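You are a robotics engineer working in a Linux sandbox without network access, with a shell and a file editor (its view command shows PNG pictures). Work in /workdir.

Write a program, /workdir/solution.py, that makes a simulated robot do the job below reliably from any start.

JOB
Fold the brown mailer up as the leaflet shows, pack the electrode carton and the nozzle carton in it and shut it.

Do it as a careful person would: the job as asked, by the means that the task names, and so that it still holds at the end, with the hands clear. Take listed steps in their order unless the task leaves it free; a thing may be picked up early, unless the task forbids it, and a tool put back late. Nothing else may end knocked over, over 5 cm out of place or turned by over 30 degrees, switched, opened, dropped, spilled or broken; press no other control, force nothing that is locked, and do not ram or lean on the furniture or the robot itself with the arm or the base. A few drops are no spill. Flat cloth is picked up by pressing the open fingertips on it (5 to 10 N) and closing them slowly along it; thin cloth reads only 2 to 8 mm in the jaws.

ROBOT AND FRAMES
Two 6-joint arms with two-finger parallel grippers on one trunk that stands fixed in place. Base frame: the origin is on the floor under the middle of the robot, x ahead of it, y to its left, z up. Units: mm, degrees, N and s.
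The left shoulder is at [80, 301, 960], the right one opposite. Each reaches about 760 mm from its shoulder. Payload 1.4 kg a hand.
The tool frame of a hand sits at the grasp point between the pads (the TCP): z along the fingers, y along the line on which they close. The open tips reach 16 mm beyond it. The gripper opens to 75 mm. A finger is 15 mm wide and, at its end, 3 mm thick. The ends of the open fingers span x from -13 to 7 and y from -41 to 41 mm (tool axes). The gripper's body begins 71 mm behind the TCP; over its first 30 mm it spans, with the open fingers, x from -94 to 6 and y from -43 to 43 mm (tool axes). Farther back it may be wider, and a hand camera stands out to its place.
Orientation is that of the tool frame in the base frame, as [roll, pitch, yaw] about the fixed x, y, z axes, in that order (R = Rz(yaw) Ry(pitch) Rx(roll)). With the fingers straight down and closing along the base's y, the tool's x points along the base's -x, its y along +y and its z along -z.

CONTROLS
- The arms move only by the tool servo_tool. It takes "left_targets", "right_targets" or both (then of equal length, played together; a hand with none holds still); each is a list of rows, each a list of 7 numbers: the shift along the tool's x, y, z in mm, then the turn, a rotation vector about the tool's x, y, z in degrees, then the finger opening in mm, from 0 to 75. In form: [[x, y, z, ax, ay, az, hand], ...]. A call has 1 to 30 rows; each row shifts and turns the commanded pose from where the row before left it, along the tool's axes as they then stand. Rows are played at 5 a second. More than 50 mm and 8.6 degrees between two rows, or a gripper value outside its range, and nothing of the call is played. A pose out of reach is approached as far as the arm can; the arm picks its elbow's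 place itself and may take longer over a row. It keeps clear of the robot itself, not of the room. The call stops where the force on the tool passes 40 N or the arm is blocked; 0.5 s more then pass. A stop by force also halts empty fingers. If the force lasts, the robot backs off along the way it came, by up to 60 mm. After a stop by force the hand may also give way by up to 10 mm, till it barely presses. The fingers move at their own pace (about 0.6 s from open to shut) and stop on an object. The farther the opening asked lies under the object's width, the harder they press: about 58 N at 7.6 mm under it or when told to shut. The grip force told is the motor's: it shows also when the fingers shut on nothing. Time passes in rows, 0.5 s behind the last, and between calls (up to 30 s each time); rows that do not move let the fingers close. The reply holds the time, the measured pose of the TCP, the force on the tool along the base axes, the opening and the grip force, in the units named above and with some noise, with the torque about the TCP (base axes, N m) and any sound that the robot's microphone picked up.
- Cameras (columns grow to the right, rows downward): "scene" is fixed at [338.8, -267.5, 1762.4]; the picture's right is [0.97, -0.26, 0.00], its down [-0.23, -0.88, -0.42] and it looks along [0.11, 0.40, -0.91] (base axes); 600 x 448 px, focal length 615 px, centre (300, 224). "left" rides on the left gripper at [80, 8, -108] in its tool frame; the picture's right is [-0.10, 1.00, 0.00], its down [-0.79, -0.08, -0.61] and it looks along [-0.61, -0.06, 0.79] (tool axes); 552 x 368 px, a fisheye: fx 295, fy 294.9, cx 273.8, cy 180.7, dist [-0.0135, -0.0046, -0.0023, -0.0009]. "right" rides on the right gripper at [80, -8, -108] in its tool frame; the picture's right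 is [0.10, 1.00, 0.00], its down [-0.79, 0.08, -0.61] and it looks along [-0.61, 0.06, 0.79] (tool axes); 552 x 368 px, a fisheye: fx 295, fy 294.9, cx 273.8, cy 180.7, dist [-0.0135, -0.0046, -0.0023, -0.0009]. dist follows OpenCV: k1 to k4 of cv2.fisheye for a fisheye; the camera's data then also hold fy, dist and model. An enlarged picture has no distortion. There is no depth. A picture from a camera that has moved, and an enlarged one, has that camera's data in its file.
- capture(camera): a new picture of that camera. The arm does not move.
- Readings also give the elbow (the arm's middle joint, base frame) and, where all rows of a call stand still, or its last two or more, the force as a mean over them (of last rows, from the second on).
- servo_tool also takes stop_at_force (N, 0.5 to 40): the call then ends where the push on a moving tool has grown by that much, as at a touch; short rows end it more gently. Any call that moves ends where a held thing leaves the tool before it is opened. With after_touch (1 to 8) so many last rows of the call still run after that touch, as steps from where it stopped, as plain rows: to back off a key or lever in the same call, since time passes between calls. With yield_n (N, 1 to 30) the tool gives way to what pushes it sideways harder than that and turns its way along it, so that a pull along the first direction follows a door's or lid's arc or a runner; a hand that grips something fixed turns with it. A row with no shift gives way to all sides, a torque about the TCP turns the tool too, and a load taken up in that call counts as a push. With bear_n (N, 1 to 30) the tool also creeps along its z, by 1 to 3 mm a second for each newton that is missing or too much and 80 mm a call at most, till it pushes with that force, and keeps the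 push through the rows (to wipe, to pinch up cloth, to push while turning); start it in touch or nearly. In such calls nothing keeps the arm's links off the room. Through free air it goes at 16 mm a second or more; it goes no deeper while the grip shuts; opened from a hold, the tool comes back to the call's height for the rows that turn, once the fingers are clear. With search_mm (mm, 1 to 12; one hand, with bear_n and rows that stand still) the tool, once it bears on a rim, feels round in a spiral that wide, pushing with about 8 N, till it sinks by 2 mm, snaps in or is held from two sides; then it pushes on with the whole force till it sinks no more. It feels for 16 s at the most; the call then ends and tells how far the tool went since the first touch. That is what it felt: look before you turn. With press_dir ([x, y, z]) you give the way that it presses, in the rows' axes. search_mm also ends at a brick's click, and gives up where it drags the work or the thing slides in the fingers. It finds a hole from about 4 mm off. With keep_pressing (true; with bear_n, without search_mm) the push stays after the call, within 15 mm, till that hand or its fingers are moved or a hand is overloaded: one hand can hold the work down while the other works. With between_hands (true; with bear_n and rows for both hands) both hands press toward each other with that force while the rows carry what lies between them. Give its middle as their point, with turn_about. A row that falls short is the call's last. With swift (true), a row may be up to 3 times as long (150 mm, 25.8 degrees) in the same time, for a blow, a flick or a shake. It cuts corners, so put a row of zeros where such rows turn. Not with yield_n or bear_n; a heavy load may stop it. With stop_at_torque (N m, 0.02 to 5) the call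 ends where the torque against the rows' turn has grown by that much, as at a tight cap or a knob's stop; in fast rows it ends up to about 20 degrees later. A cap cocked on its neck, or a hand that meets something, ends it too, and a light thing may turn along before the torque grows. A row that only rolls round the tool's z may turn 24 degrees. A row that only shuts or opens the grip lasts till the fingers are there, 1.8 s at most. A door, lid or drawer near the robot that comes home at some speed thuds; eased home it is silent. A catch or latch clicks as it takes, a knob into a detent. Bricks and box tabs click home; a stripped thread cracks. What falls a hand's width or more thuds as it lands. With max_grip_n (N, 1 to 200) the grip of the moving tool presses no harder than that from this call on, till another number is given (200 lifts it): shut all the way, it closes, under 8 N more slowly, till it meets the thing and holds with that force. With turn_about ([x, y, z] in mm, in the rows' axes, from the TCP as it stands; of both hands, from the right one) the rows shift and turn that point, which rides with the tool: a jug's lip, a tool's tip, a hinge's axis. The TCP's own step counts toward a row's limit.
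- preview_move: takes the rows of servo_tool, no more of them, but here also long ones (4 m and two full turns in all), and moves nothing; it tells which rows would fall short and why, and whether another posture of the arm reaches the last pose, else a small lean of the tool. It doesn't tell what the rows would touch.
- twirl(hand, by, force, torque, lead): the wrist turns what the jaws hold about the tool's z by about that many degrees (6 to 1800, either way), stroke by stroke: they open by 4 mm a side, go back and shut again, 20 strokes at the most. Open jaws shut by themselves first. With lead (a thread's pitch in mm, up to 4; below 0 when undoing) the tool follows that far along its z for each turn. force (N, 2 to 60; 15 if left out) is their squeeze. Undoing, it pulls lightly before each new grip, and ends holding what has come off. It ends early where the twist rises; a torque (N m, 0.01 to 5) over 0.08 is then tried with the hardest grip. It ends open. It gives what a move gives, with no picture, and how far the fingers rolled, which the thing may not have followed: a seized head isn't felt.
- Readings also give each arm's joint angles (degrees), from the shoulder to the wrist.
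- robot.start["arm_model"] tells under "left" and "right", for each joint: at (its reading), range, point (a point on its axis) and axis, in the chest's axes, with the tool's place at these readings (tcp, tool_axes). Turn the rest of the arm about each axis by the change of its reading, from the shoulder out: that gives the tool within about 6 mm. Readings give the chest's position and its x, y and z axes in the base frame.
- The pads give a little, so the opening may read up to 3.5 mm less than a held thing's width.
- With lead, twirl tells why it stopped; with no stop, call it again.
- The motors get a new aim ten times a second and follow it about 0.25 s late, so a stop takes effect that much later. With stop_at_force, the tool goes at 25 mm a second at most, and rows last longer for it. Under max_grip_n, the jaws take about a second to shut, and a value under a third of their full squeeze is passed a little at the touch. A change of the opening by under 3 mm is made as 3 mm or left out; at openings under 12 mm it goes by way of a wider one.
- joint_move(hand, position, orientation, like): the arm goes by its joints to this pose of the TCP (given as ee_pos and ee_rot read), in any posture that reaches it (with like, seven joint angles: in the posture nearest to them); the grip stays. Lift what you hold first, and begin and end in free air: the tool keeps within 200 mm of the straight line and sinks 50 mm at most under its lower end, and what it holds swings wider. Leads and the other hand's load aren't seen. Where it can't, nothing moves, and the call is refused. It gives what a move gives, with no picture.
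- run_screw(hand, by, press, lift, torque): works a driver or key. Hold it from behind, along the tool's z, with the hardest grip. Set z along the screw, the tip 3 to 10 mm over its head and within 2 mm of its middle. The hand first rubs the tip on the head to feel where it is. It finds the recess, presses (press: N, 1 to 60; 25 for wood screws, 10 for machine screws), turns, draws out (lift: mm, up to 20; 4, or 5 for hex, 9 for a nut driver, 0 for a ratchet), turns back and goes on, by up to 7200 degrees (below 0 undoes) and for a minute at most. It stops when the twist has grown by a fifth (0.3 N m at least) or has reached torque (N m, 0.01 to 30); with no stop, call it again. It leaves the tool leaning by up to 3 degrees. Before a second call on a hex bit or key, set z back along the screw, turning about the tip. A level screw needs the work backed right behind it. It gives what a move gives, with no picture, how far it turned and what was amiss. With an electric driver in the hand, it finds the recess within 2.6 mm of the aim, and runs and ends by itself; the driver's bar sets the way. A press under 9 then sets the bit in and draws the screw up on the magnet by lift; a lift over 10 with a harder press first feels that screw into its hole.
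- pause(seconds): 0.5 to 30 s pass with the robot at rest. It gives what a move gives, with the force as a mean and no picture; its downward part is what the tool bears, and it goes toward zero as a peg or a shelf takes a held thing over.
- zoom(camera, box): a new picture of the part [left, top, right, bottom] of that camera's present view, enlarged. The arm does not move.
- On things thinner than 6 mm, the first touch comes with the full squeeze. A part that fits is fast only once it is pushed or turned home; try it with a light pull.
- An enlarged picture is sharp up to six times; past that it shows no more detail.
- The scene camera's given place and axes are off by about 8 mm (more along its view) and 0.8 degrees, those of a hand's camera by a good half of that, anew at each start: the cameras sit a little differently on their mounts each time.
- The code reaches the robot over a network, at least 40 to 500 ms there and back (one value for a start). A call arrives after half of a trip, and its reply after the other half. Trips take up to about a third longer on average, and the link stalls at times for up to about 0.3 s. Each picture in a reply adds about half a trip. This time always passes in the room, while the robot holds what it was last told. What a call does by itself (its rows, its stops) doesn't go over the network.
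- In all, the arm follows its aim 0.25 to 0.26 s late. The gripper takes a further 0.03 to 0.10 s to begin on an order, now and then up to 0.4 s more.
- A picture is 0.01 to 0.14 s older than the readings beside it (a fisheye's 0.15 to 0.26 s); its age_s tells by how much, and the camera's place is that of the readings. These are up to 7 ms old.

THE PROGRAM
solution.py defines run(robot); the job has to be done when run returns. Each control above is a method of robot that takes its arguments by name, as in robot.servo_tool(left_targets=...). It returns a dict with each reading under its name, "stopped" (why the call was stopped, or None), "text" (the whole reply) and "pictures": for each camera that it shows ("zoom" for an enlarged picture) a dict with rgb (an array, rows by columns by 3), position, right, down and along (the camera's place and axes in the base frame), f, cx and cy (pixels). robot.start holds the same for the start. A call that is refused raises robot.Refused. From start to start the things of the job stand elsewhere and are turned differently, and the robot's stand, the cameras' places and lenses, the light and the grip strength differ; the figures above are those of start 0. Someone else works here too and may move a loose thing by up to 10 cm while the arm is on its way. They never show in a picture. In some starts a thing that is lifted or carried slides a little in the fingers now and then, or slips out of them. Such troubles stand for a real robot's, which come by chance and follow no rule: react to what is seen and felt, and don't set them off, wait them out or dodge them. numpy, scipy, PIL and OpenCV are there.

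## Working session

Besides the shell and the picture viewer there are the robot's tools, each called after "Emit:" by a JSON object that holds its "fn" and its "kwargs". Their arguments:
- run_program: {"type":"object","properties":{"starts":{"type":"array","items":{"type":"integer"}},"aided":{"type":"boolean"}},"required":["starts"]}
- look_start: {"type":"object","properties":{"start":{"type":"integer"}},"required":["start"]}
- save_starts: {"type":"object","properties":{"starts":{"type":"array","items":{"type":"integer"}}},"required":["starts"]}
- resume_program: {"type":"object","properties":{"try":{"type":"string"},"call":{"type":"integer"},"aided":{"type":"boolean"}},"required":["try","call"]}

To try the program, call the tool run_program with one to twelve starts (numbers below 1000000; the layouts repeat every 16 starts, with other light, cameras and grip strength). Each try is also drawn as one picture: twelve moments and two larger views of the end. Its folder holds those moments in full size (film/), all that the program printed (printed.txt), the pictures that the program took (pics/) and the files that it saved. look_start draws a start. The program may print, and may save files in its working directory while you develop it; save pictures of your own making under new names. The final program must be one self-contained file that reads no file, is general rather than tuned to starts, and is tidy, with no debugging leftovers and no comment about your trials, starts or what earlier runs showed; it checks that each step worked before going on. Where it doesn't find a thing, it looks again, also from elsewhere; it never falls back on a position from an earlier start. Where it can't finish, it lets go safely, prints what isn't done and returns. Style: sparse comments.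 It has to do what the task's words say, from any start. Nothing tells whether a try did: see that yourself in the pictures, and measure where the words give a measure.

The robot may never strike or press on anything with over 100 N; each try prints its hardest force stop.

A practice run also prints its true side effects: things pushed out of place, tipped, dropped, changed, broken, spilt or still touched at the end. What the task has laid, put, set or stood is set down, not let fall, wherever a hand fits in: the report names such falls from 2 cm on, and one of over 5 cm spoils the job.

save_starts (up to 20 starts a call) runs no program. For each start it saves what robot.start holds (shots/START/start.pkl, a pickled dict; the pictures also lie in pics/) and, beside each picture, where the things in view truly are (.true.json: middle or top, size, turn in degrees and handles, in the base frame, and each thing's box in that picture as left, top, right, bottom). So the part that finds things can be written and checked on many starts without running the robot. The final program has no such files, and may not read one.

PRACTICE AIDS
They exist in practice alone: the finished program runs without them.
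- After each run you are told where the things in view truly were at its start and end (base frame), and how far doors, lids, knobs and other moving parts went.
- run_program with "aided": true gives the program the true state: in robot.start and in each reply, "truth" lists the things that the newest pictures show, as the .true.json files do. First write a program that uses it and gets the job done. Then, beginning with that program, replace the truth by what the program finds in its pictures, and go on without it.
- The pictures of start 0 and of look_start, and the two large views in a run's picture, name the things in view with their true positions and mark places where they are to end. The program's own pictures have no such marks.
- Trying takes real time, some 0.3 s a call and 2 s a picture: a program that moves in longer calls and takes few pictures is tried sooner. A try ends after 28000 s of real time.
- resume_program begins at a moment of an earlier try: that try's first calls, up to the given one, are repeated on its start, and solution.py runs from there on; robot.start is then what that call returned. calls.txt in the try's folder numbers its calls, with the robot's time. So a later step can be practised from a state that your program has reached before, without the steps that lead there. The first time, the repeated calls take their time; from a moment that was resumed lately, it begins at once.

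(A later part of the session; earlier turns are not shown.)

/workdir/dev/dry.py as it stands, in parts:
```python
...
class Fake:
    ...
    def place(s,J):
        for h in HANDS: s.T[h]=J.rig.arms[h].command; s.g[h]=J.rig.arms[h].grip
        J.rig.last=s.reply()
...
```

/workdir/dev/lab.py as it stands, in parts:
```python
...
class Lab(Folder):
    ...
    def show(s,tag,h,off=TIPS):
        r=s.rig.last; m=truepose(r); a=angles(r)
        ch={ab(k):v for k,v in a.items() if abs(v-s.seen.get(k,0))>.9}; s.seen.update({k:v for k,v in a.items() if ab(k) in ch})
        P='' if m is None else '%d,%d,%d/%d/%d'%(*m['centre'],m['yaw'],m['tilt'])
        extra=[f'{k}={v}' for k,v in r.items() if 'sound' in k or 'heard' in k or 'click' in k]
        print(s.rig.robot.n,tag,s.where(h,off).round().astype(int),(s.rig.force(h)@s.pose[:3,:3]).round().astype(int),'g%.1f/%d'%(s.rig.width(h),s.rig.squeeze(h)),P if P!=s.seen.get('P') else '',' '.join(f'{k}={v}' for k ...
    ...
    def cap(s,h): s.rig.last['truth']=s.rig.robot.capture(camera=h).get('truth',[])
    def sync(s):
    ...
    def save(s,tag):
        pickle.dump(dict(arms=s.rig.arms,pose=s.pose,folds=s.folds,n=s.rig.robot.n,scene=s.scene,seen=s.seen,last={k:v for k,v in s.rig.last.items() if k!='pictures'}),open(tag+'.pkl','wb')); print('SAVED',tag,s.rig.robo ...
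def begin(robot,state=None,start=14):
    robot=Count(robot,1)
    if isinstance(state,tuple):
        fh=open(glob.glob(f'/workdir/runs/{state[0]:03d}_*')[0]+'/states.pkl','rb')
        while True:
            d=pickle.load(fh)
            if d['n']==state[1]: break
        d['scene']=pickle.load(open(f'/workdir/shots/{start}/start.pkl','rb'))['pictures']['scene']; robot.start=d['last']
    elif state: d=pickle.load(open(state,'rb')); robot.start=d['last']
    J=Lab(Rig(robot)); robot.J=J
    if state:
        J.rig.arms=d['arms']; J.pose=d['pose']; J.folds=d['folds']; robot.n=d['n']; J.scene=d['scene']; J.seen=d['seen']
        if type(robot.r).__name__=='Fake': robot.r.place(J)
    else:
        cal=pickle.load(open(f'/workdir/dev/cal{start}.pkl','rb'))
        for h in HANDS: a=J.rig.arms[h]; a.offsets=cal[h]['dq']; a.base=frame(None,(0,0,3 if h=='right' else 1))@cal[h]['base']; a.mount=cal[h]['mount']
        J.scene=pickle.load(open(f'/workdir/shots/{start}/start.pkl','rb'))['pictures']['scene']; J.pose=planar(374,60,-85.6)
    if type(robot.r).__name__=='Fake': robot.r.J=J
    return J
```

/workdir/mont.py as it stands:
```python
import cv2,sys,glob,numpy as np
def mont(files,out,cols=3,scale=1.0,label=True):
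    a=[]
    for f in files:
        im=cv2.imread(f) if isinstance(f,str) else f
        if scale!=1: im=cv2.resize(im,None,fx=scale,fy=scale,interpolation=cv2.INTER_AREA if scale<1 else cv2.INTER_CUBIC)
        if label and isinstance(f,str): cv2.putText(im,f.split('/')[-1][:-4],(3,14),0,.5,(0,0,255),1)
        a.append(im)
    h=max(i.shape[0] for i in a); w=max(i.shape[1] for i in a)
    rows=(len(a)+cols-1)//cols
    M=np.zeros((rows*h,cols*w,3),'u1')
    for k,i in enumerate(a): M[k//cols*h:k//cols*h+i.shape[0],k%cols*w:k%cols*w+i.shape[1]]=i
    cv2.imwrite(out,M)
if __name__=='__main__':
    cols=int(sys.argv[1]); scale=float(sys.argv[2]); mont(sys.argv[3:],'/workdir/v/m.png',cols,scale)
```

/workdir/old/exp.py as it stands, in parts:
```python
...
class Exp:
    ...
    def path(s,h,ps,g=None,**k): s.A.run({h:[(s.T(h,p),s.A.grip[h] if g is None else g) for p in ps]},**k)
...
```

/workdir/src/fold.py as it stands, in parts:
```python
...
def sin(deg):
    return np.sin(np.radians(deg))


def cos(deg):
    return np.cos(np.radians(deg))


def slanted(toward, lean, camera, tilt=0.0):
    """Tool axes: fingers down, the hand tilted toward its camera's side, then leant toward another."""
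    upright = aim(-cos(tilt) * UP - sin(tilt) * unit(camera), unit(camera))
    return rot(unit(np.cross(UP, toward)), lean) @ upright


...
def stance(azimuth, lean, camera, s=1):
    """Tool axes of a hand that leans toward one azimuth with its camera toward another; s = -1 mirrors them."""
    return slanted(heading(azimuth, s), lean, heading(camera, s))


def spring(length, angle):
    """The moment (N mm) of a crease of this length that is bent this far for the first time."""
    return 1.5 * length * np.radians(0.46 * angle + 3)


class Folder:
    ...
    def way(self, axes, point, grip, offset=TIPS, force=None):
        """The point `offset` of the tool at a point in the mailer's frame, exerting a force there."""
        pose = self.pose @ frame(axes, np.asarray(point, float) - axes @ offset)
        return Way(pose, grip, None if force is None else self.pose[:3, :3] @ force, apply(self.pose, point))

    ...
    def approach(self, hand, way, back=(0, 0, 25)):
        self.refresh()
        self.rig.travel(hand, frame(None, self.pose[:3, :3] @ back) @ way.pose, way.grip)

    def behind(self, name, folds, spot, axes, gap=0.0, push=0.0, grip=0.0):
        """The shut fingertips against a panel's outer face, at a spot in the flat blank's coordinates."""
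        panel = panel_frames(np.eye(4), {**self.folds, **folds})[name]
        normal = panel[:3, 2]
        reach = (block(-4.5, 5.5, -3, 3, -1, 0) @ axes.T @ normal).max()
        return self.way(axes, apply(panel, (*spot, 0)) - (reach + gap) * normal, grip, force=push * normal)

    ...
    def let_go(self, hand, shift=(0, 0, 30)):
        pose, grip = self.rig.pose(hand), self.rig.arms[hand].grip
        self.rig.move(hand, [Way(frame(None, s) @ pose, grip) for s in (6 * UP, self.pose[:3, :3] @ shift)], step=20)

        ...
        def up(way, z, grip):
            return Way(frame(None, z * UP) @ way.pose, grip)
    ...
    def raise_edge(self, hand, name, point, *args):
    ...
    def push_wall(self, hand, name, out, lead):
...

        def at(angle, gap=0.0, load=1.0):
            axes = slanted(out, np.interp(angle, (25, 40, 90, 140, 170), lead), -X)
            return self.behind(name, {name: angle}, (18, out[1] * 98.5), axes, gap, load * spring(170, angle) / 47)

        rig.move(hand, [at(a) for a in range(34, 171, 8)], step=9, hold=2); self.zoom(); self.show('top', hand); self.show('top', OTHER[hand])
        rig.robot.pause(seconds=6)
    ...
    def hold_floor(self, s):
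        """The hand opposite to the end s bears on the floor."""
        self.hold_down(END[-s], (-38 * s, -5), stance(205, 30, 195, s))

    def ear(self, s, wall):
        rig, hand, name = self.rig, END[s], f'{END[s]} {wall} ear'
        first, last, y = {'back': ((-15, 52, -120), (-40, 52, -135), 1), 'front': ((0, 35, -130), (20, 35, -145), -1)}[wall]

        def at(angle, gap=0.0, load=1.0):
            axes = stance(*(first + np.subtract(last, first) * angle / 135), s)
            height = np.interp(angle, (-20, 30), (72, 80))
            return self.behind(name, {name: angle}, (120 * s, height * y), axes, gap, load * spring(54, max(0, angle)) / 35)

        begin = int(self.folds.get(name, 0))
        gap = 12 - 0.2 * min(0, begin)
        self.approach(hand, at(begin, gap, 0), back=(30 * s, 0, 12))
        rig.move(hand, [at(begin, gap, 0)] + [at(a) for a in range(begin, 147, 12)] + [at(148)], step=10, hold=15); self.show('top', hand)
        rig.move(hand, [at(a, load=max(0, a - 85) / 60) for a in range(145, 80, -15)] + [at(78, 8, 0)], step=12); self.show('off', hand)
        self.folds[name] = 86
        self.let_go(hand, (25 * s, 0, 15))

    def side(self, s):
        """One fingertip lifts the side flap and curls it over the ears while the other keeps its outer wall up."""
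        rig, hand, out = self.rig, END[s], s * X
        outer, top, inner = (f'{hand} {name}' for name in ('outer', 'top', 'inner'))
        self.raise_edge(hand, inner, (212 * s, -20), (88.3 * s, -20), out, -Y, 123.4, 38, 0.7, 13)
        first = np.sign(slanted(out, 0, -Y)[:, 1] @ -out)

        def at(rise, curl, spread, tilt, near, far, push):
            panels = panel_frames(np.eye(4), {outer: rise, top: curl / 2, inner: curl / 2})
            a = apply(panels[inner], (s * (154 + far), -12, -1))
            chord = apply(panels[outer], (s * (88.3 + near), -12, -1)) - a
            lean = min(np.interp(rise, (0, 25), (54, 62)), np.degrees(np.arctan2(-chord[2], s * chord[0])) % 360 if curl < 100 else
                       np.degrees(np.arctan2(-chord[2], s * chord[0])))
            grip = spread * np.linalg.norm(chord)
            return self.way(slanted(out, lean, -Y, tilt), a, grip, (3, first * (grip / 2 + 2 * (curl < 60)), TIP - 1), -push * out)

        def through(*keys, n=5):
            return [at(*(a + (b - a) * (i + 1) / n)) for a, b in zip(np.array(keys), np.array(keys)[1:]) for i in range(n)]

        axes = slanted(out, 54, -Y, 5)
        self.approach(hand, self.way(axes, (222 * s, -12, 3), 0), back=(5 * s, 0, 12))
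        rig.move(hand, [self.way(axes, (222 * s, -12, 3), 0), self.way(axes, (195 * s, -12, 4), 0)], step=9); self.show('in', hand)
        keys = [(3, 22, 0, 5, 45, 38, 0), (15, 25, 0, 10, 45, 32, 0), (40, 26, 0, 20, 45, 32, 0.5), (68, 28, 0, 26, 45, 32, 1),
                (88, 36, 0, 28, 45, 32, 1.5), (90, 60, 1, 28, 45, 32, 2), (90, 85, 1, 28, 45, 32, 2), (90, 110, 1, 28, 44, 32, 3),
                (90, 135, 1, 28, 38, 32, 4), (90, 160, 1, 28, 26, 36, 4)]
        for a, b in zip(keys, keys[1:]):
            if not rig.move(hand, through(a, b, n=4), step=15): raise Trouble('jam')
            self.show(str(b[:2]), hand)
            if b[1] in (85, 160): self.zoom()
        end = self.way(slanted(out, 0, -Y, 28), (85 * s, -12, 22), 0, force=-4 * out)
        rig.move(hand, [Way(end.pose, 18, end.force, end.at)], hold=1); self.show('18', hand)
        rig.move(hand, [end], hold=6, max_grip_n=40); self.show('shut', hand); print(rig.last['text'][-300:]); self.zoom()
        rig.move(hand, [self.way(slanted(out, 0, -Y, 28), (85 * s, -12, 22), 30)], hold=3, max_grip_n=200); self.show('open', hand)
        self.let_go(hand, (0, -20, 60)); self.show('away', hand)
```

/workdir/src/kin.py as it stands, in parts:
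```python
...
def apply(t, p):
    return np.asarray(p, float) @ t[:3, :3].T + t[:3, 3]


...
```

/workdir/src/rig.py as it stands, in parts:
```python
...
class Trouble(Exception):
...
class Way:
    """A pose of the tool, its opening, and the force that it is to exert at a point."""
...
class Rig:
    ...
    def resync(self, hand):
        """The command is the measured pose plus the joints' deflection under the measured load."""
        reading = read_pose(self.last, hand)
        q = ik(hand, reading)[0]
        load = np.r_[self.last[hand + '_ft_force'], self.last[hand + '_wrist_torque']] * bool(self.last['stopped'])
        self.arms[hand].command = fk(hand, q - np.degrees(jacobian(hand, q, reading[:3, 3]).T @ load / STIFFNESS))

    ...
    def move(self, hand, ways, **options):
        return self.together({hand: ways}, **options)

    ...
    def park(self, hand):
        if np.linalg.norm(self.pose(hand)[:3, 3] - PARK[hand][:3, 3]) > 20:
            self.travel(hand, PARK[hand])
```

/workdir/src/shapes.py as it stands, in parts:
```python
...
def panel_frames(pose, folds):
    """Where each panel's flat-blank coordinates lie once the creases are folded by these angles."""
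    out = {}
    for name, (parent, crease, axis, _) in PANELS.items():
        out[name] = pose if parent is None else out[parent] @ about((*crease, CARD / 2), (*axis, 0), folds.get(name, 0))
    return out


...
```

Emit:
{"fn": "resume_program", "kwargs": {"try": "044_start14", "call": 93, "aided": true}}

```text
start 14: the program ran to its end; ended at 342 s after 60 calls; force stops 0; side effects: sp box is still touched; picture: runs/045_start14/film.png
truly, at the start (base frame, mm): brown mailer middle [374.0, 60.0, 741.0], turned -86.0 degrees; electrode carton middle [340.0, 415.0, 748.0], turned 61.0 degrees; brown mailer inside top [378.0, 61.0, 743.0], turned -86.0 degrees; nozzle carton middle [440.0, -198.0, 748.0], turned 62.0 degrees; brown mailer left wall top middle [362.0, 211.0, 741.0], turned to -0.0 degrees (shut 90.0, open 0.0); brown mailer left outer wall middle [365.0, 178.0, 741.0], turned to -0.0 degrees (shut 90.0, open 0.0); brown mailer right front ear middle [303.0, -53.0, 741.0], turned to -0.0 degrees (shut 90.0, open 0.0); brown mailer left inner wall middle [360.0, 243.0, 741.0], turned to -0.0 degrees (shut 90.0, open 0.0); brown mailer left front ear middle [286.0, 161.0, 741.0], turned to -0.0 degrees (shut 90.0, open 0.0); brown mailer left back ear middle [445.0, 174.0, 741.0], turned to 0.0 degrees (shut 90.0, open 0.0); brown mailer front wall middle [293.0, 54.0, 741.0], turned to 0.0 degrees (shut 90.0, open 0.0); brown mailer right outer wall middle [383.0, -57.0, 741.0], turned to -0.0 degrees (shut 90.0, open 0.0); brown mailer right wall top middle [385.0, -90.0, 741.0], turned to -0.0 degrees (shut 90.0, open 0.0); brown mailer right inner wall middle [388.0, -122.0, 741.0], turned to -0.0 degrees (shut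 90.0, open 0.0); brown mailer back wall middle [455.0, 67.0, 741.0], turned to -0.0 degrees (shut 90.0, open 0.0); brown mailer left lid wing middle [526.0, 171.0, 741.0], turned to 0.0 degrees (shut 90.0, open 0.0)
truly, at the end (base frame, mm): brown mailer middle [408.0, 5.0, 741.0], turned -89.0 degrees; electrode carton middle [340.0, 415.0, 748.0], turned 61.0 degrees; brown mailer inside top [412.0, 6.0, 743.0], turned -89.0 degrees; nozzle carton middle [401.0, -374.0, 748.0], turned 0.0 degrees; brown mailer right front ear middle [375.0, -83.0, 774.0], turned to 82.3 degrees (shut 90.0, open 0.0); brown mailer right back ear middle [448.0, -81.0, 775.0], turned to 85.0 degrees (shut 90.0, open 0.0); brown mailer front wall middle [351.0, 4.0, 770.0], turned to 77.7 degrees (shut 90.0, open 0.0); brown mailer right outer wall middle [411.0, -112.0, 742.0], turned to 0.4 degrees (shut 90.0, open 0.0); brown mailer back wall middle [468.0, 7.0, 770.0], turned to 73.6 degrees (shut 90.0, open 0.0); brown mailer right wall top middle [412.0, -145.0, 742.0], turned to 0.1 degrees (shut 90.0, open 0.0); brown mailer right inner wall middle [412.0, -177.0, 742.0], turned to -0.1 degrees (shut 90.0, open 0.0); brown mailer right lid wing middle [494.0, -91.0, 846.0], turned to 0.4 degrees (shut 90.0, open 0.0); brown mailer lid middle [492.0, 7.0, 846.0], turned to -1.6 degrees (shut 90.0, open 0.0); brown mailer left front ear middle [371.0, 92.0, 774.0], turned to 83.2 degrees (shut 90.0, open 0.0); brown mailer left back ear middle [444.0, 94.0, 775.0], turned to 83.0 degrees (shut 90.0, open 0.0); brown mailer left outer wall middle [406.0, 113.0, 764.0], turned to 50.6 degrees (shut 90.0, open 0.0)
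truly, parts that move: brown mailer left wall top turns from 90 (shut) to 0 (open) degrees: -0 at the start, -0 to 67.5 on the way, 35 at the end; brown mailer left outer wall turns from 90 (shut) to 0 (open) degrees: -0 at the start, -0 to 91.1 on the way, 50.6 at the end; brown mailer right front ear turns from 90 (shut) to 0 (open) degrees: -0 at the start, -71.3 to 144.6 on the way, 82.3 at the end; brown mailer left inner wall turns from 90 (shut) to 0 (open) degrees: -0 at the start, -0 to 104.1 on the way, 57.9 at the end; brown mailer left front ear turns from 90 (shut) to 0 (open) degrees: -0 at the start, -71.3 to 145.6 on the way, 83.2 at the end; brown mailer left back ear turns from 90 (shut) to 0 (open) degrees: 0 at the start, -74.9 to 145.4 on the way, 83 at the end; brown mailer front wall turns from 90 (shut) to 0 (open) degrees: 0 at the start, 0 to 158.9 on the way, 77.7 at the end; brown mailer right outer wall turns from 90 (shut) to 0 (open) degrees: -0 at the start, -0 to 0.5 on the way, 0.4 at the end
ld [-38 -10   6] [-5 -4 19] g0.0/45  
98 hold [-39 -10   5] [-4 -3 23] g0.0/45 401,0,741/-90/0 
101 top [57 36 38] [ 1 -2  1] g0.0/45 402,0,741/-90/0 Rbe=149.0 back=79.6
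102 off [106  25  36] [ 0 -1  1] g0.0/44  Rbe=85.1
107 top [ 57 -27  31] [ 0  2 -1] g0.0/45 405,0,741/-88/0 Rfe=144.6 front=80.0
108 off [105 -18  29] [-1  2 -1] g0.0/45  Rfe=82.6
110 ears [-39 -11   5] [-4 -4 19] g0.0/45  
114 hold [ 42 -12   1] [ 4 -5 28] g0.0/45  
115 hold [ 41 -10   3] [ 4 -5 22] g0.0/45  
118 top [-55  38  38] [-1 -1  1] g0.0/44 405,1,741/-88/0 Lbe=145.4 back=69.1
119 off [-105   28   38] [ 0 -2  2] g0.0/45  Lbe=83.0 back=71.8
124 top [-57 -34  36] [-1  1  0] g0.0/45 406,1,741/-89/0 Lfe=145.6 front=77.0
125 off [-105  -24   37] [-1  2 -2] g0.0/45  Lfe=83.2
127 ears [-129  -26   53] [1 2 0] g0.0/44 407,1,741/-89/0 
SAVED ears 127
129 down [-219  -19    1] [0 4 5] g30.0/0  
130 edge [-206  -19    1] [-10   1   4] g30.8/3  
131 up [-157  -12   71] [-1 -2  0] g30.0/0  Ltop=1.3 Linner=15.3
132 off [-217  -18   41] [1 2 0] g30.0/0  
edge at [-210.   -20.    17.2]
135 in [-194  -10    4] [-2  0 -2] g0.0/45  Linner=16.3 Ltop=3.1
136 (15, 25) [-179   -7   36] [-3  2 -2] g0.0/45  Linner=26.2 Ltop=8.8 Louter=8.9
137 (40, 26) [-154   -7   72] [-2  1 -2] g0.0/45  Linner=30.1 Ltop=11.2 Louter=33.1
138 (68, 28) [-111   -7   97] [-1  0 -3] g0.0/45  Louter=62.8
139 (88, 36) [-72  -8  99] [-3 -1  3] g0.0/45  Linner=28.2 Lfe=88.7 Louter=87.5 Lbe=88.5
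140 (90, 60) [-61  -5  89] [0 1 5] g49.1/0  Ltop=50.1 Linner=45.3 Louter=89.7 Lbe=92.1
141 (90, 85) [-54  -4  78] [-2 -3  8] g45.9/0  Ltop=67.5 Lfe=93.5 Lbe=96.5 back=73.0
143 (90, 110) [-50  -1  67] [-1 -3  8] g39.2/0  Linner=58.6 Ltop=64.2 Louter=91.1 Lfe=96.8 Lbe=99.1
144 (90, 135) [-49   1  56] [1 0 4] g32.7/0  Linner=76.3 Ltop=60.3 Lfe=94.8 Lbe=96.6
145 (90, 160) [-53   2  43] [2 0 5] g23.2/0  Linner=92.8 Ltop=56.5 Louter=88.8 Lfe=89.1 Lbe=89.8
147 18 [-56   2  36] [2 0 6] g18.1/0  Linner=99.5 Ltop=54.4
148 shut [-61   0  33] [2 1 2] g0.0/14  Linner=98.0 Ltop=52.6

right_grasp_force: 45.3
right_joint angles: [34.0, 36.9, 0.0, 112.9, 6.4, 73.6, -40.0]
right_elbow: [208.0, -200.0, 1170.9]
left joints allow a turn about the tool's z of: [70.0, -80.0]
chest position: [-0.3, -0.1, 959.9]
chest axes: [[1.0, 0.0, 0.0003], [0.0, 1.0, 0.0001], [-0.0003, -0.0001, 1.0]]
150 open [-56  -1  34] [8 0 7] g29.4/0 408,5,741/-89/0 Linner=104.1
151 away [-55 -19  95] [ 1  2 -1] g30.0/0  Linner=57.9 Lfe=83.2 Ltop=35.0 Louter=50.6 Lbe=83.0
SAVED side1 153
```

```bash
cd /workdir; python3 - <<'E'
s=open('src/fold.py').read()
a=s.index("    def side(")
s=s[:a]+'''    def side(self, s):
        """One fingertip lifts the side flap and curls it over the ears while the other keeps its outer wall up."""
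        hand = END[s]
        self.raise_edge(hand, f'{hand} inner', (212 * s, -20), (88.3 * s, -20), s * X, -Y, 123.4, 38, 0.7, 13)
        self.roll(s)

    def roll(self, s):
        rig, hand, out = self.rig, END[s], s * X
        outer, top, inner = (f'{hand} {name}' for name in ('outer', 'top', 'inner'))
        first = np.sign(slanted(out, 0, -Y)[:, 1] @ -out)

        def at(rise, curl, far, lean, tilt, spread, push):
            panel = panel_frames(np.eye(4), {outer: rise, top: curl / 2, inner: curl / 2})[inner]
            tip = apply(panel, (s * (154 + far), -8, -1))
            grip = spread * max(0, 90 - s * tip[0]) / cos(lean)
            force = -push * out - 2 * sin(min(curl, 90)) * UP
            return self.way(slanted(out, lean, -Y, tilt), tip, grip, (0.5, first * (grip / 2 + 2 * (curl < 60)), TIP - 1), force)

        axes = slanted(out, 54, -Y, 5)
        self.approach(hand, self.way(axes, (222 * s, -8, 3), 0), back=(5 * s, 0, 12))
        rig.move(hand, [self.way(axes, (222 * s, -8, 3), 0), self.way(axes, (195 * s, -8, 4), 0)], step=9); self.show('in', hand)
        keys = np.array([(3, 22, 38, 54, 5, 0, 0), (15, 25, 32, 58, 10, 0, 0), (40, 26, 32, 58, 20, 0, 0.5), (68, 28, 32, 45, 26, 0, 1),
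                (88, 50, 32, 22, 28, 0, 1.5), (90, 60, 33, 20, 28, 1.6, 1.5), (90, 90, 36, 20, 28, 1.35, 1), (90, 110, 38, 18, 28, 1, 2),
                (90, 135, 40, 10, 28, 1, 3), (90, 160, 38, 3, 28, 1, 3)])
        for a, b in zip(keys, keys[1:]):
            if not rig.move(hand, [at(*(a + (b - a) * f)) for f in np.linspace(0, 1, 6)[1:]], step=15): raise Trouble('jam')
            self.show(str(b[:2]), hand)
            if b[1] in (90, 135): self.cap(hand)
        def end(grip, force):
            return self.way(slanted(out, 0, -Y, 28), (85 * s, -8, 22), grip, force=-force * out)
        rig.move(hand, [end(16, 3)], hold=1); self.show('16', hand)
        rig.move(hand, [end(0, 3)], hold=6, max_grip_n=40); self.show('shut', hand); print(rig.last['text'][-300:]); self.cap(hand)
        rig.move(hand, [end(30, 0)], hold=3, max_grip_n=200); self.show('open', hand)
        self.let_go(hand, (0, -20, 60)); self.show('away', hand)
'''
open('src/fold.py','w').write(s)
E
cat > solution.py <<'E'
import sys; sys.path.insert(0,'/workdir/dev')
from lab import *
def run(robot):
    J=begin(robot,(45,133)); rig=J.rig; L,R=HANDS; J.sync()
    J.roll(-1); rig.park(L); J.sync(); J.save('side1')
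E
python3 dev/dry.py 14 2>&1 | grep -v "^[0-9]* hold" | tail -70
```

```text
136 in [-195   -8    4] [0 0 0] g0.0/0  
137 [15. 25.] [-178   -8   36] [0 0 0] g0.0/0  
138 [40. 26.] [-153   -8   71] [0 0 0] g0.0/0  
139 [68. 28.] [-111   -8   93] [0 0 0] g0.0/0  
140 [88. 50.] [-67  -8  88] [0 0 0] g0.0/0  
141 [90. 60.] [-83  -8  75] [0 0 0] g59.1/0  
142 [90. 90.] [-76  -8  56] [0 0 0] g65.0/0  
DRY: {'left front ear': 6}
144 [ 90. 110.] [-68  -8  46] [0 0 0] g50.0/0  
DRY: {'left front ear': 4}
145 [ 90. 135.] [-71  -8  32] [0 0 0] g42.5/0  
DRY: {'left front ear': 1}
147 [ 90. 160.] [-78  -8  25] [0 0 0] g27.7/0  
DRY: {'left front ear': 2}
148 16 [-85  -8  22] [0 0 0] g16.0/0  
DRY: {'left front ear': -5}
149 shut [-85  -8  22] [0 0 0] g0.0/0  

151 open [-85  -8  22] [0 0 0] g34.0/0  
152 away [-85 -28  82] [0 0 0] g34.0/0  
SAVED side1 154
calls 23 time 29 cpu 1
```

Emit:
{"fn": "resume_program", "kwargs": {"try": "045_start14", "call": 133, "aided": true}}

```text
start 14: the program crashed; ended at 334 s after 14 calls; force stops 0; side effects: sp box is still touched; sp box left side is still touched; sp box left inner is still touched; picture: runs/046_start14/film.png
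truly, at the start (base frame, mm): brown mailer middle [374.0, 60.0, 741.0], turned -86.0 degrees; electrode carton middle [340.0, 415.0, 748.0], turned 61.0 degrees; brown mailer inside top [378.0, 61.0, 743.0], turned -86.0 degrees; nozzle carton middle [440.0, -198.0, 748.0], turned 62.0 degrees; brown mailer left wall top middle [362.0, 211.0, 741.0], turned to -0.0 degrees (shut 90.0, open 0.0); brown mailer left outer wall middle [365.0, 178.0, 741.0], turned to -0.0 degrees (shut 90.0, open 0.0); brown mailer right front ear middle [303.0, -53.0, 741.0], turned to -0.0 degrees (shut 90.0, open 0.0); brown mailer left inner wall middle [360.0, 243.0, 741.0], turned to -0.0 degrees (shut 90.0, open 0.0); brown mailer left front ear middle [286.0, 161.0, 741.0], turned to -0.0 degrees (shut 90.0, open 0.0); brown mailer left back ear middle [445.0, 174.0, 741.0], turned to 0.0 degrees (shut 90.0, open 0.0); brown mailer front wall middle [293.0, 54.0, 741.0], turned to 0.0 degrees (shut 90.0, open 0.0); brown mailer right outer wall middle [383.0, -57.0, 741.0], turned to -0.0 degrees (shut 90.0, open 0.0); brown mailer right wall top middle [385.0, -90.0, 741.0], turned to -0.0 degrees (shut 90.0, open 0.0); brown mailer right inner wall middle [388.0, -122.0, 741.0], turned to -0.0 degrees (shut 90.0, open 0.0); brown mailer back wall middle [455.0, 67.0, 741.0], turned to -0.0 degrees (shut 90.0, open 0.0); brown mailer left lid wing middle [526.0, 171.0, 741.0], turned to 0.0 degrees (shut 90.0, open 0.0)
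truly, at the end (base frame, mm): brown mailer middle [408.0, 2.0, 742.0], turned -89.0 degrees; electrode carton middle [340.0, 415.0, 748.0], turned 61.0 degrees; nozzle carton middle [401.0, -374.0, 748.0], turned 0.0 degrees; brown mailer left inner wall middle [406.0, 74.0, 781.0], turned to 122.3 degrees (shut 90.0, open 0.0); brown mailer left outer wall middle [406.0, 90.0, 771.0], turned to 90.1 degrees (shut 90.0, open 0.0); brown mailer left wall top middle [406.0, 88.0, 804.0], turned to 31.4 degrees (shut 90.0, open 0.0); brown mailer left front ear middle [370.0, 86.0, 774.0], turned to 89.6 degrees (shut 90.0, open 0.0); brown mailer right front ear middle [374.0, -87.0, 774.0], turned to 82.4 degrees (shut 90.0, open 0.0); brown mailer left back ear middle [444.0, 88.0, 775.0], turned to 89.6 degrees (shut 90.0, open 0.0); brown mailer right back ear middle [448.0, -84.0, 775.0], turned to 85.0 degrees (shut 90.0, open 0.0); brown mailer front wall middle [350.0, 1.0, 770.0], turned to 77.1 degrees (shut 90.0, open 0.0); brown mailer right outer wall middle [410.0, -116.0, 742.0], turned to 0.2 degrees (shut 90.0, open 0.0); brown mailer back wall middle [468.0, 3.0, 770.0], turned to 72.4 degrees (shut 90.0, open 0.0); brown mailer right wall top middle [411.0, -149.0, 742.0], turned to 0.1 degrees (shut 90.0, open 0.0); brown mailer left lid wing middle [491.0, 102.0, 845.0], turned to 0.2 degrees (shut 90.0, open 0.0); brown mailer right inner wall middle [412.0, -181.0, 742.0], turned to -0.1 degrees (shut 90.0, open 0.0)
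truly, parts that move: brown mailer left wall top turns from 90 (shut) to 0 (open) degrees: -0 at the start, -0 to 31.4 on the way, 31.4 at the end; brown mailer left outer wall turns from 90 (shut) to 0 (open) degrees: -0 at the start, -0 to 92.6 on the way, 90.1 at the end; brown mailer right front ear turns from 90 (shut) to 0 (open) degrees: -0 at the start, -39.2 to 144.6 on the way, 82.4 at the end; brown mailer left inner wall turns from 90 (shut) to 0 (open) degrees: -0 at the start, -0 to 122.3 on the way, 122.3 at the end; brown mailer left front ear turns from 90 (shut) to 0 (open) degrees: -0 at the start, -39.2 to 145.6 on the way, 89.6 at the end; brown mailer left back ear turns from 90 (shut) to 0 (open) degrees: 0 at the start, -37.7 to 145.4 on the way, 89.6 at the end; brown mailer front wall turns from 90 (shut) to 0 (open) degrees: 0 at the start, 0 to 93.6 on the way, 77.1 at the end; brown mailer right outer wall turns from 90 (shut) to 0 (open) degrees: -0 at the start, -0 to 0.2 on the way, 0.2 at the end
136 in [-194   -6    5] [-1  2 -1] g0.0/45  Linner=16.3 Ltop=3.2
137 [15. 25.] [-179   -6   34] [-1  3 -2] g0.0/45  Linner=26.6 Ltop=8.8 Louter=7.9
138 [40. 26.] [-154   -6   70] [-1  2  0] g0.0/45  Linner=31.2 Ltop=12.0 Louter=31.6
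139 [68. 28.] [-111   -7   93] [-1  1 -2] g0.0/45  Linner=29.0 Ltop=10.7 Louter=63.9
140 [88. 50.] [-67  -7  90] [-4 -2  1] g0.0/45  Linner=33.0 Ltop=13.4 Lfe=93.1 Louter=91.0 Lbe=92.2
141 [90. 60.] [-77  -6  80] [ 1 -1  3] g55.6/0  Linner=42.9 Ltop=17.2 Lfe=99.9 Louter=92.4 Lbe=97.0
142 [90. 90.] [-73  -7  59] [-1  1  3] g61.6/0  Ltop=18.2 Linner=73.5 Louter=91.1 Lfe=93.3 Lbe=92.4
144 [ 90. 110.] [-66  -6  49] [-2 -2  3] g45.9/0  Ltop=16.5 Linner=94.0 Lfe=96.5 Lbe=94.6
145 [ 90. 135.] [-68  -5  36] [-3 -2  4] g38.9/0  Linner=117.5 Ltop=15.0 Louter=92.6 Lfe=101.0 Lbe=97.8
INTERRUPTED stopped in row 5 (left hand): the held thing left the tool; the commanded pose is now the measured one []
Traceback (most recent call last):
  File "solution.py", line 5, in run
    J.roll(-1); rig.park(L); J.sync(); J.save('side1')
    ~~~~~~^^^^
  File "/workdir/src/fold.py", line 286, in roll
    if not rig.move(hand, [at(*(a + (b - a) * f)) for f in np.linspace(0, 1, 6)[1:]], step=15): raise Trouble('jam')
                                                                                                ^^^^^^^^^^^^^^^^^^^^
rig.Trouble: jam
```

```bash
cd /workdir; python3 - <<'E'
s=open('dev/lab.py').read()
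s=s.replace("        if type(robot.r).__name__=='Fake': robot.r.place(J)","        if d['last']['stopped']:\n            for h in HANDS: J.rig.resync(h)\n        if type(robot.r).__name__=='Fake': robot.r.place(J)")
open('dev/lab.py','w').write(s)
E
tail -3 runs/046_start14/calls.txt
cat > solution.py <<'E'
import sys; sys.path.insert(0,'/workdir/dev')
from lab import *
def run(robot):
    J=begin(robot,(46,147)); rig=J.rig; L,R=HANDS; s=-1; out=s*X; hand=L
    def end(grip, force,down=0):
        return J.way(slanted(out, 0, -Y, 28), (85 * s, -8, 22), grip, force=-force * out-down*UP)
    J.show('now',L)
    rig.move(hand, [end(20, 3)], hold=1); J.show('20', hand)
    rig.move(hand, [end(15, 3)], hold=1); J.show('15', hand)
    rig.move(hand, [end(0, 3)], hold=6, max_grip_n=15); J.show('shut', hand); print(rig.last['text'][-300:]); J.cap(hand)
    rig.move(hand, [end(0, 3)], hold=6, max_grip_n=40); J.show('shut', hand); print(rig.last['text'][-300:]); J.cap(hand)
    rig.move(hand, [end(0, 3,15)], hold=4); J.show('down', hand); print(rig.last['text'][-300:])
    rig.move(hand, [end(30, 0)], hold=3, max_grip_n=200); J.show('open', hand)
    J.let_go(hand, (0, -20, 60)); J.show('away', hand); J.cap(hand); J.sync()
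E
```

```text
145 331.3 s servo_tool
146 331.4 s capture
147 333.7 s servo_tool
```

Emit:
{"fn": "resume_program", "kwargs": {"try": "046_start14", "call": 147, "aided": true}}

```text
start 14: the program ran to its end; ended at 347 s after 11 calls; force stops 0; side effects: none; picture: runs/047_start14/film.png
truly, at the start (base frame, mm): brown mailer middle [374.0, 60.0, 741.0], turned -86.0 degrees; electrode carton middle [340.0, 415.0, 748.0], turned 61.0 degrees; brown mailer inside top [378.0, 61.0, 743.0], turned -86.0 degrees; nozzle carton middle [440.0, -198.0, 748.0], turned 62.0 degrees; brown mailer left wall top middle [362.0, 211.0, 741.0], turned to -0.0 degrees (shut 90.0, open 0.0); brown mailer left outer wall middle [365.0, 178.0, 741.0], turned to -0.0 degrees (shut 90.0, open 0.0); brown mailer right front ear middle [303.0, -53.0, 741.0], turned to -0.0 degrees (shut 90.0, open 0.0); brown mailer left inner wall middle [360.0, 243.0, 741.0], turned to -0.0 degrees (shut 90.0, open 0.0); brown mailer left front ear middle [286.0, 161.0, 741.0], turned to -0.0 degrees (shut 90.0, open 0.0); brown mailer left back ear middle [445.0, 174.0, 741.0], turned to 0.0 degrees (shut 90.0, open 0.0); brown mailer front wall middle [293.0, 54.0, 741.0], turned to 0.0 degrees (shut 90.0, open 0.0); brown mailer right outer wall middle [383.0, -57.0, 741.0], turned to -0.0 degrees (shut 90.0, open 0.0); brown mailer right wall top middle [385.0, -90.0, 741.0], turned to -0.0 degrees (shut 90.0, open 0.0); brown mailer right inner wall middle [388.0, -122.0, 741.0], turned to -0.0 degrees (shut 90.0, open 0.0); brown mailer back wall middle [455.0, 67.0, 741.0], turned to -0.0 degrees (shut 90.0, open 0.0); brown mailer left lid wing middle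 [526.0, 171.0, 741.0], turned to 0.0 degrees (shut 90.0, open 0.0)
truly, at the end (base frame, mm): brown mailer middle [408.0, 3.0, 741.0], turned -89.0 degrees; electrode carton middle [340.0, 415.0, 748.0], turned 61.0 degrees; brown mailer inside top [412.0, 4.0, 743.0], turned -89.0 degrees; nozzle carton middle [401.0, -374.0, 748.0], turned 0.0 degrees; brown mailer right front ear middle [375.0, -85.0, 774.0], turned to 82.3 degrees (shut 90.0, open 0.0); brown mailer left inner wall middle [405.0, 105.0, 808.0], turned to 71.9 degrees (shut 90.0, open 0.0); brown mailer right back ear middle [447.0, -82.0, 775.0], turned to 84.9 degrees (shut 90.0, open 0.0); brown mailer front wall middle [350.0, 2.0, 770.0], turned to 77.9 degrees (shut 90.0, open 0.0); brown mailer left front ear middle [370.0, 90.0, 774.0], turned to 83.3 degrees (shut 90.0, open 0.0); brown mailer right outer wall middle [411.0, -115.0, 742.0], turned to 0.7 degrees (shut 90.0, open 0.0); brown mailer left wall top middle [405.0, 129.0, 791.0], turned to 27.8 degrees (shut 90.0, open 0.0); brown mailer left outer wall middle [405.0, 110.0, 765.0], turned to 51.5 degrees (shut 90.0, open 0.0); brown mailer back wall middle [467.0, 5.0, 770.0], turned to 74.6 degrees (shut 90.0, open 0.0); brown mailer right wall top middle [412.0, -147.0, 742.0], turned to 0.1 degrees (shut 90.0, open 0.0); brown mailer left lid wing middle [487.0, 104.0, 846.0], turned to 0.2 degrees (shut 90.0, open 0.0); brown mailer lid middle [490.0, 6.0, 846.0], turned to -1.6 degrees (shut 90.0, open 0.0)
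truly, parts that move: brown mailer left wall top turns from 90 (shut) to 0 (open) degrees: -0 at the start, -0 to 54.9 on the way, 27.8 at the end; brown mailer left outer wall turns from 90 (shut) to 0 (open) degrees: -0 at the start, -0 to 92.6 on the way, 51.5 at the end; brown mailer right front ear turns from 90 (shut) to 0 (open) degrees: -0 at the start, -0 to 82.4 on the way, 82.3 at the end; brown mailer left inner wall turns from 90 (shut) to 0 (open) degrees: -0 at the start, -0 to 123.5 on the way, 71.9 at the end; brown mailer left front ear turns from 90 (shut) to 0 (open) degrees: -0 at the start, -0 to 101 on the way, 83.3 at the end; brown mailer left back ear turns from 90 (shut) to 0 (open) degrees: 0 at the start, 0 to 97.8 on the way, 83.1 at the end; brown mailer front wall turns from 90 (shut) to 0 (open) degrees: 0 at the start, 0 to 77.9 on the way, 77.9 at the end; brown mailer right outer wall turns from 90 (shut) to 0 (open) degrees: -0 at the start, -0 to 0.7 on the way, 0.7 at the end
147 now [-77  -3  32] [-2 -1  1] g24.8/6 408,2,742/-89/0 Linner=122.3 Louter=90.1 Ltop=31.3 Lfe=89.6 Lbe=89.6
INTERRUPTED stopped in row 2 (left hand): the held thing left the tool; the commanded pose is now the measured one []
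148 20 [-79  -4  31] [ 0 -1  4] g20.2/15 408,2,741/-89/0 Ltop=37.4
149 15 [-81  -3  30] [-4 -6 12] g17.0/25  Linner=123.2 Ltop=41.2 back=72.8
150 shut [-79  -4  30] [-3 -3 13] g17.3/18  
th: 0.0
right_grasp_force: 45.6
right_joint angles: [33.9, 36.6, 0.0, 112.8, 6.2, 73.5, -39.8]
right_elbow: [207.0, -201.1, 1171.8]
left joints allow a turn about the tool's z of: [70.0, -80.0]
chest position: [-0.2, -0.0, 959.9]
chest axes: [[1.0, 0.0, 0.0002], [0.0, 1.0, 0.0], [-0.0002, 0.0, 1.0]]
152 shut [-81  -4  29] [-4 -4 12] g12.7/30  Ltop=47.9
th: 0.0
right_grasp_force: 45.7
right_joint angles: [33.9, 36.6, 0.0, 112.8, 6.2, 73.5, -39.8]
right_elbow: [207.0, -201.1, 1171.8]
left joints allow a turn about the tool's z of: [70.0, -80.0]
chest position: [-0.2, -0.0, 959.9]
chest axes: [[1.0, 0.0, 0.0002], [0.0, 1.0, 0.0], [-0.0002, 0.0, 1.0]]
154 down [-84  -5  25] [-5 -5 27] g8.9/33 408,1,741/-89/0 Ltop=54.9 back=74.0
h: 0.0
right_grasp_force: 45.3
right_joint angles: [34.0, 36.6, 0.0, 112.8, 6.2, 73.5, -39.8]
right_elbow: [207.0, -201.1, 1171.8]
left joints allow a turn about the tool's z of: [160.0, -80.0]
chest position: [-0.4, -0.0, 959.9]
chest axes: [[1.0, 0.0, 0.0005], [0.0, 1.0, 0.0], [-0.0005, 0.0, 1.0]]
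155 open [-79  -1  27] [0 0 3] g30.0/0 409,3,741/-89/0 Linner=116.1 Ltop=36.7 front=77.9
156 away [-78 -18  89] [ 1  1 -1] g29.7/0 408,3,741/-89/0 Linner=72.0 Lfe=83.3 Ltop=27.8 Louter=51.5 Lbe=83.1
```

```bash
cd /workdir; ls runs/047_start14/pics | tail -12; python3 mont.py 3 1.1 $(ls runs/047_start14/pics/*.png | tail -6)
```

```text
193_left.json
193_left.png
195_left.json
195_left.png
199_left.json
199_left.png
200_zoom.json
200_zoom.png
```

View /workdir/v/m.png

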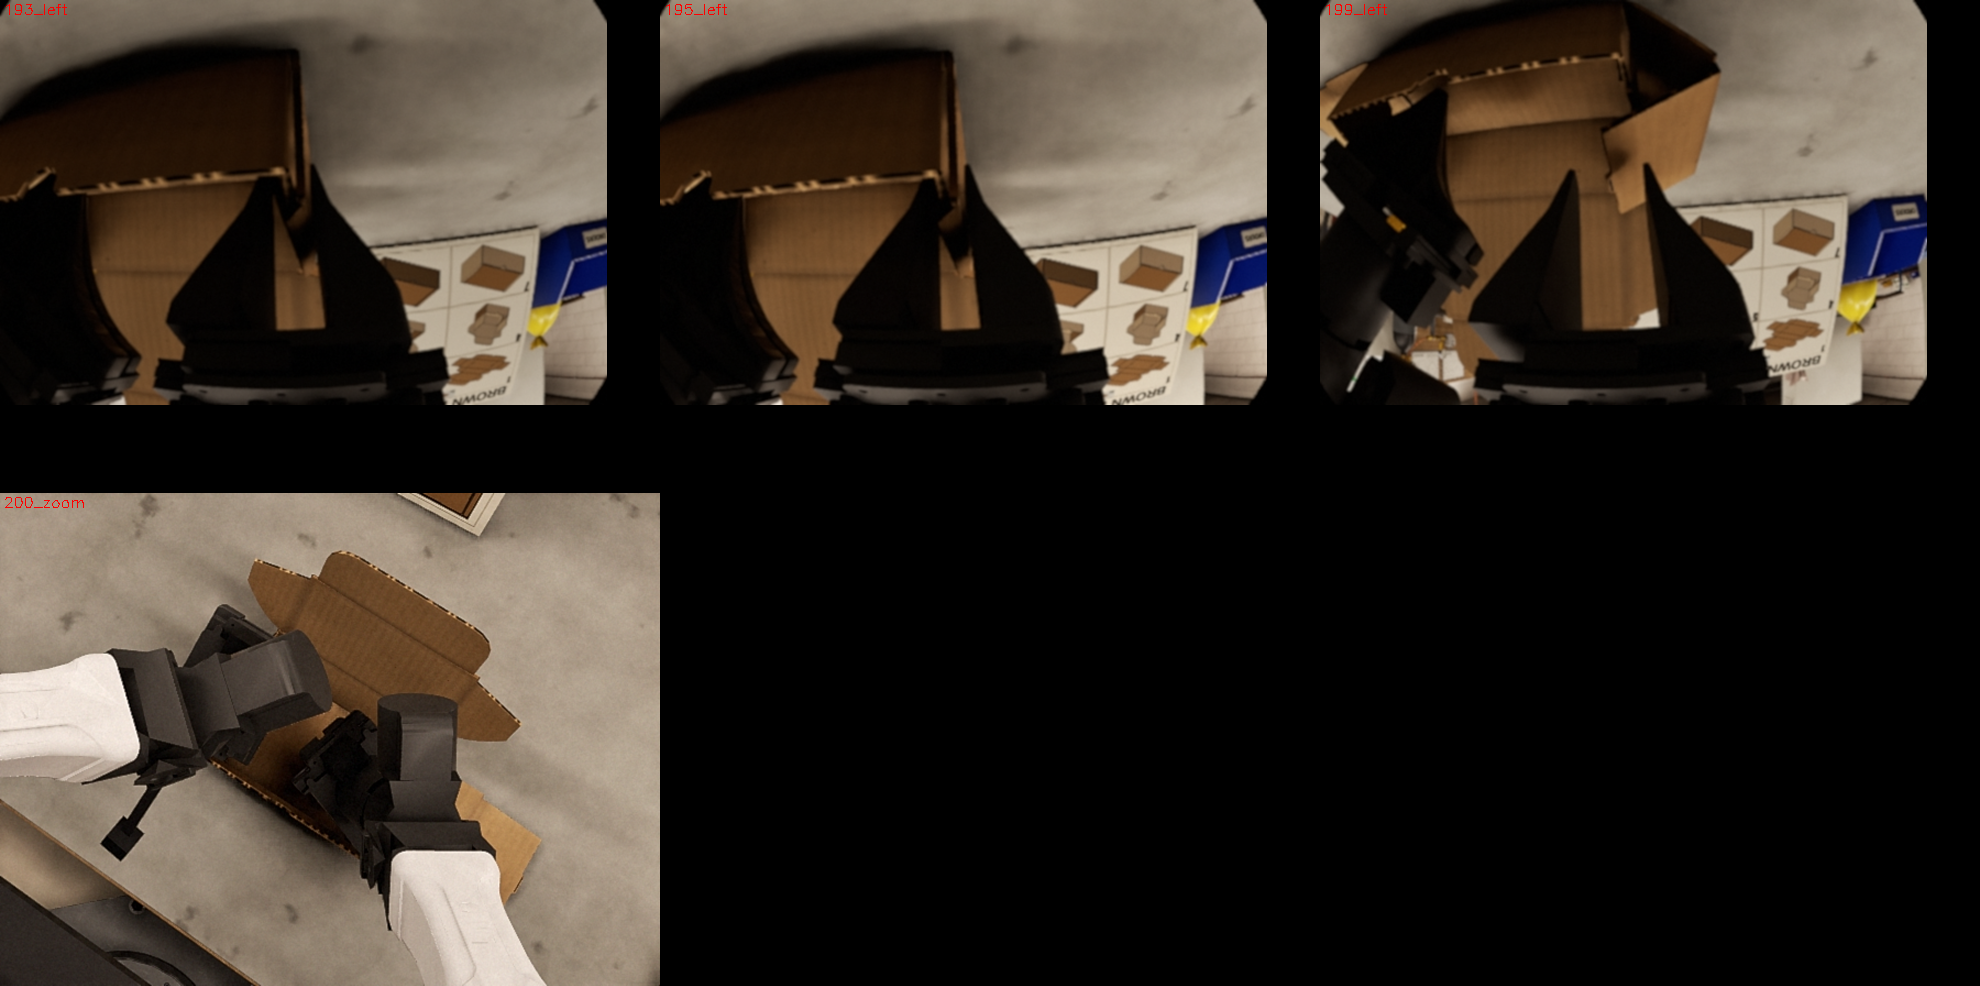

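```bash
cd /workdir; python3 - <<'E'
s=open('src/fold.py').read()
s=s.replace("""        def at(angle, gap=0.0, load=1.0):
            axes = stance(*(first + np.subtract(last, first) * angle / 135), s)
            height = np.interp(angle, (-20, 30), (72, 80))
            return self.behind(name, {name: angle}, (120 * s, height * y), axes, gap, load * spring(54, max(0, angle)) / 35)
""","""        def at(angle, gap=0.0, load=1.0, height=None):
            axes = stance(*(first + np.subtract(last, first) * angle / 135), s)
            height = height or np.interp(angle, (-20, 30, 85, 148), (20, 32, 34, 11))
            return self.behind(name, {name: angle, wall: np.interp(angle, (0, 90), (self.folds[wall], 90))},
                               (120 * s, (51.5 + height) * y), axes, gap, load * spring(54, max(0, angle)) / 35)
""")
s=s.replace("[at(a, load=max(0, a - 85) / 60) for a in range(145, 80, -15)] + [at(78, 8, 0)]","[at(a, 0, max(0, a - 85) / 60, 10) for a in range(145, 80, -15)] + [at(78, 8, 0, 12)]")
s=s.replace("""            if not rig.move(hand, [at(*(a + (b - a) * f)) for f in np.linspace(0, 1, 6)[1:]], step=15): raise Trouble('jam')
""","""            if not rig.move(hand, [at(*(a + (b - a) * f)) for f in np.linspace(0, 1, 6)[1:]], step=15): rig.move(hand, [at(*b)])
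""")
s=s.replace("self.show('shut', hand); print(rig.last['text'][-300:]); self.cap(hand)","self.show('shut', hand); self.cap(hand)\n        rig.move(hand, [Way(end(0, 3).pose, 0, -12 * UP)], hold=3); self.show('down', hand)")
open('src/fold.py','w').write(s)
E
cat > solution.py <<'E'
import sys; sys.path.insert(0,'/workdir/dev')
from lab import *
def run(robot):
    J=begin(robot,'/workdir/runs/044_start14/poseB.pkl'); rig=J.rig; L,R=HANDS
    for s in (1,-1):
        J.hold_floor(s); J.ear(s,'back'); J.sync(); J.ear(s,'front'); J.sync(); J.show('ears',L)
        if s==1: J.let_go(L,(-30,0,70)); rig.park(L)
    J.save('ears')
    if min(J.folds['front'],J.folds['back'])>80:
        J.side(-1); rig.park(L); J.sync(); J.save('side1'); print(rig.sounds)
E
python3 dev/dry.py 14 2>&1 | grep -v "^[0-9]* hold" | head -30
```

```text
DRY: {'front': 3}
DRY: {'front': 3}
DRY: {'front': 3}
DRY: {'front': 3}
DRY: {'right back ear': -3}
101 top [58 29 13] [0 0 0] g0.0/0  
102 off [107  20  14] [0 0 0] g0.0/0  
DRY: {'right front ear': -1, 'right back ear': 2}
DRY: {'right back ear': 2}
107 top [ 59 -27  13] [0 0 0] g0.0/0  
DRY: {'right back ear': 2}
108 off [106 -20  13] [0 0 0] g0.0/0  
110 ears [-38  -5   3] [0 0 0] g0.0/0  
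DRY: {'front': 5}
DRY: {'front': 3}
DRY: {'front': 3}
DRY: {'front': 3}
DRY: {'front': 3}
DRY: {'left back ear': -3}
120 top [-58  29  13] [0 0 0] g0.0/0  
121 off [-107   20   14] [0 0 0] g0.0/0  
DRY: {'left front ear': -2, 'left back ear': 2}
DRY: {'left back ear': 2}
126 top [-59 -27  13] [0 0 0] g0.0/0  
DRY: {'left back ear': 2}
127 off [-106  -20   13] [0 0 0] g0.0/0  
129 ears [-131  -20   28] [0 0 0] g0.0/0  
SAVED ears 129
131 down [-219  -20    1] [0 0 0] g34.0/0  
132 edge [-212  -20    1] [0 0 0] g34.0/0  
```

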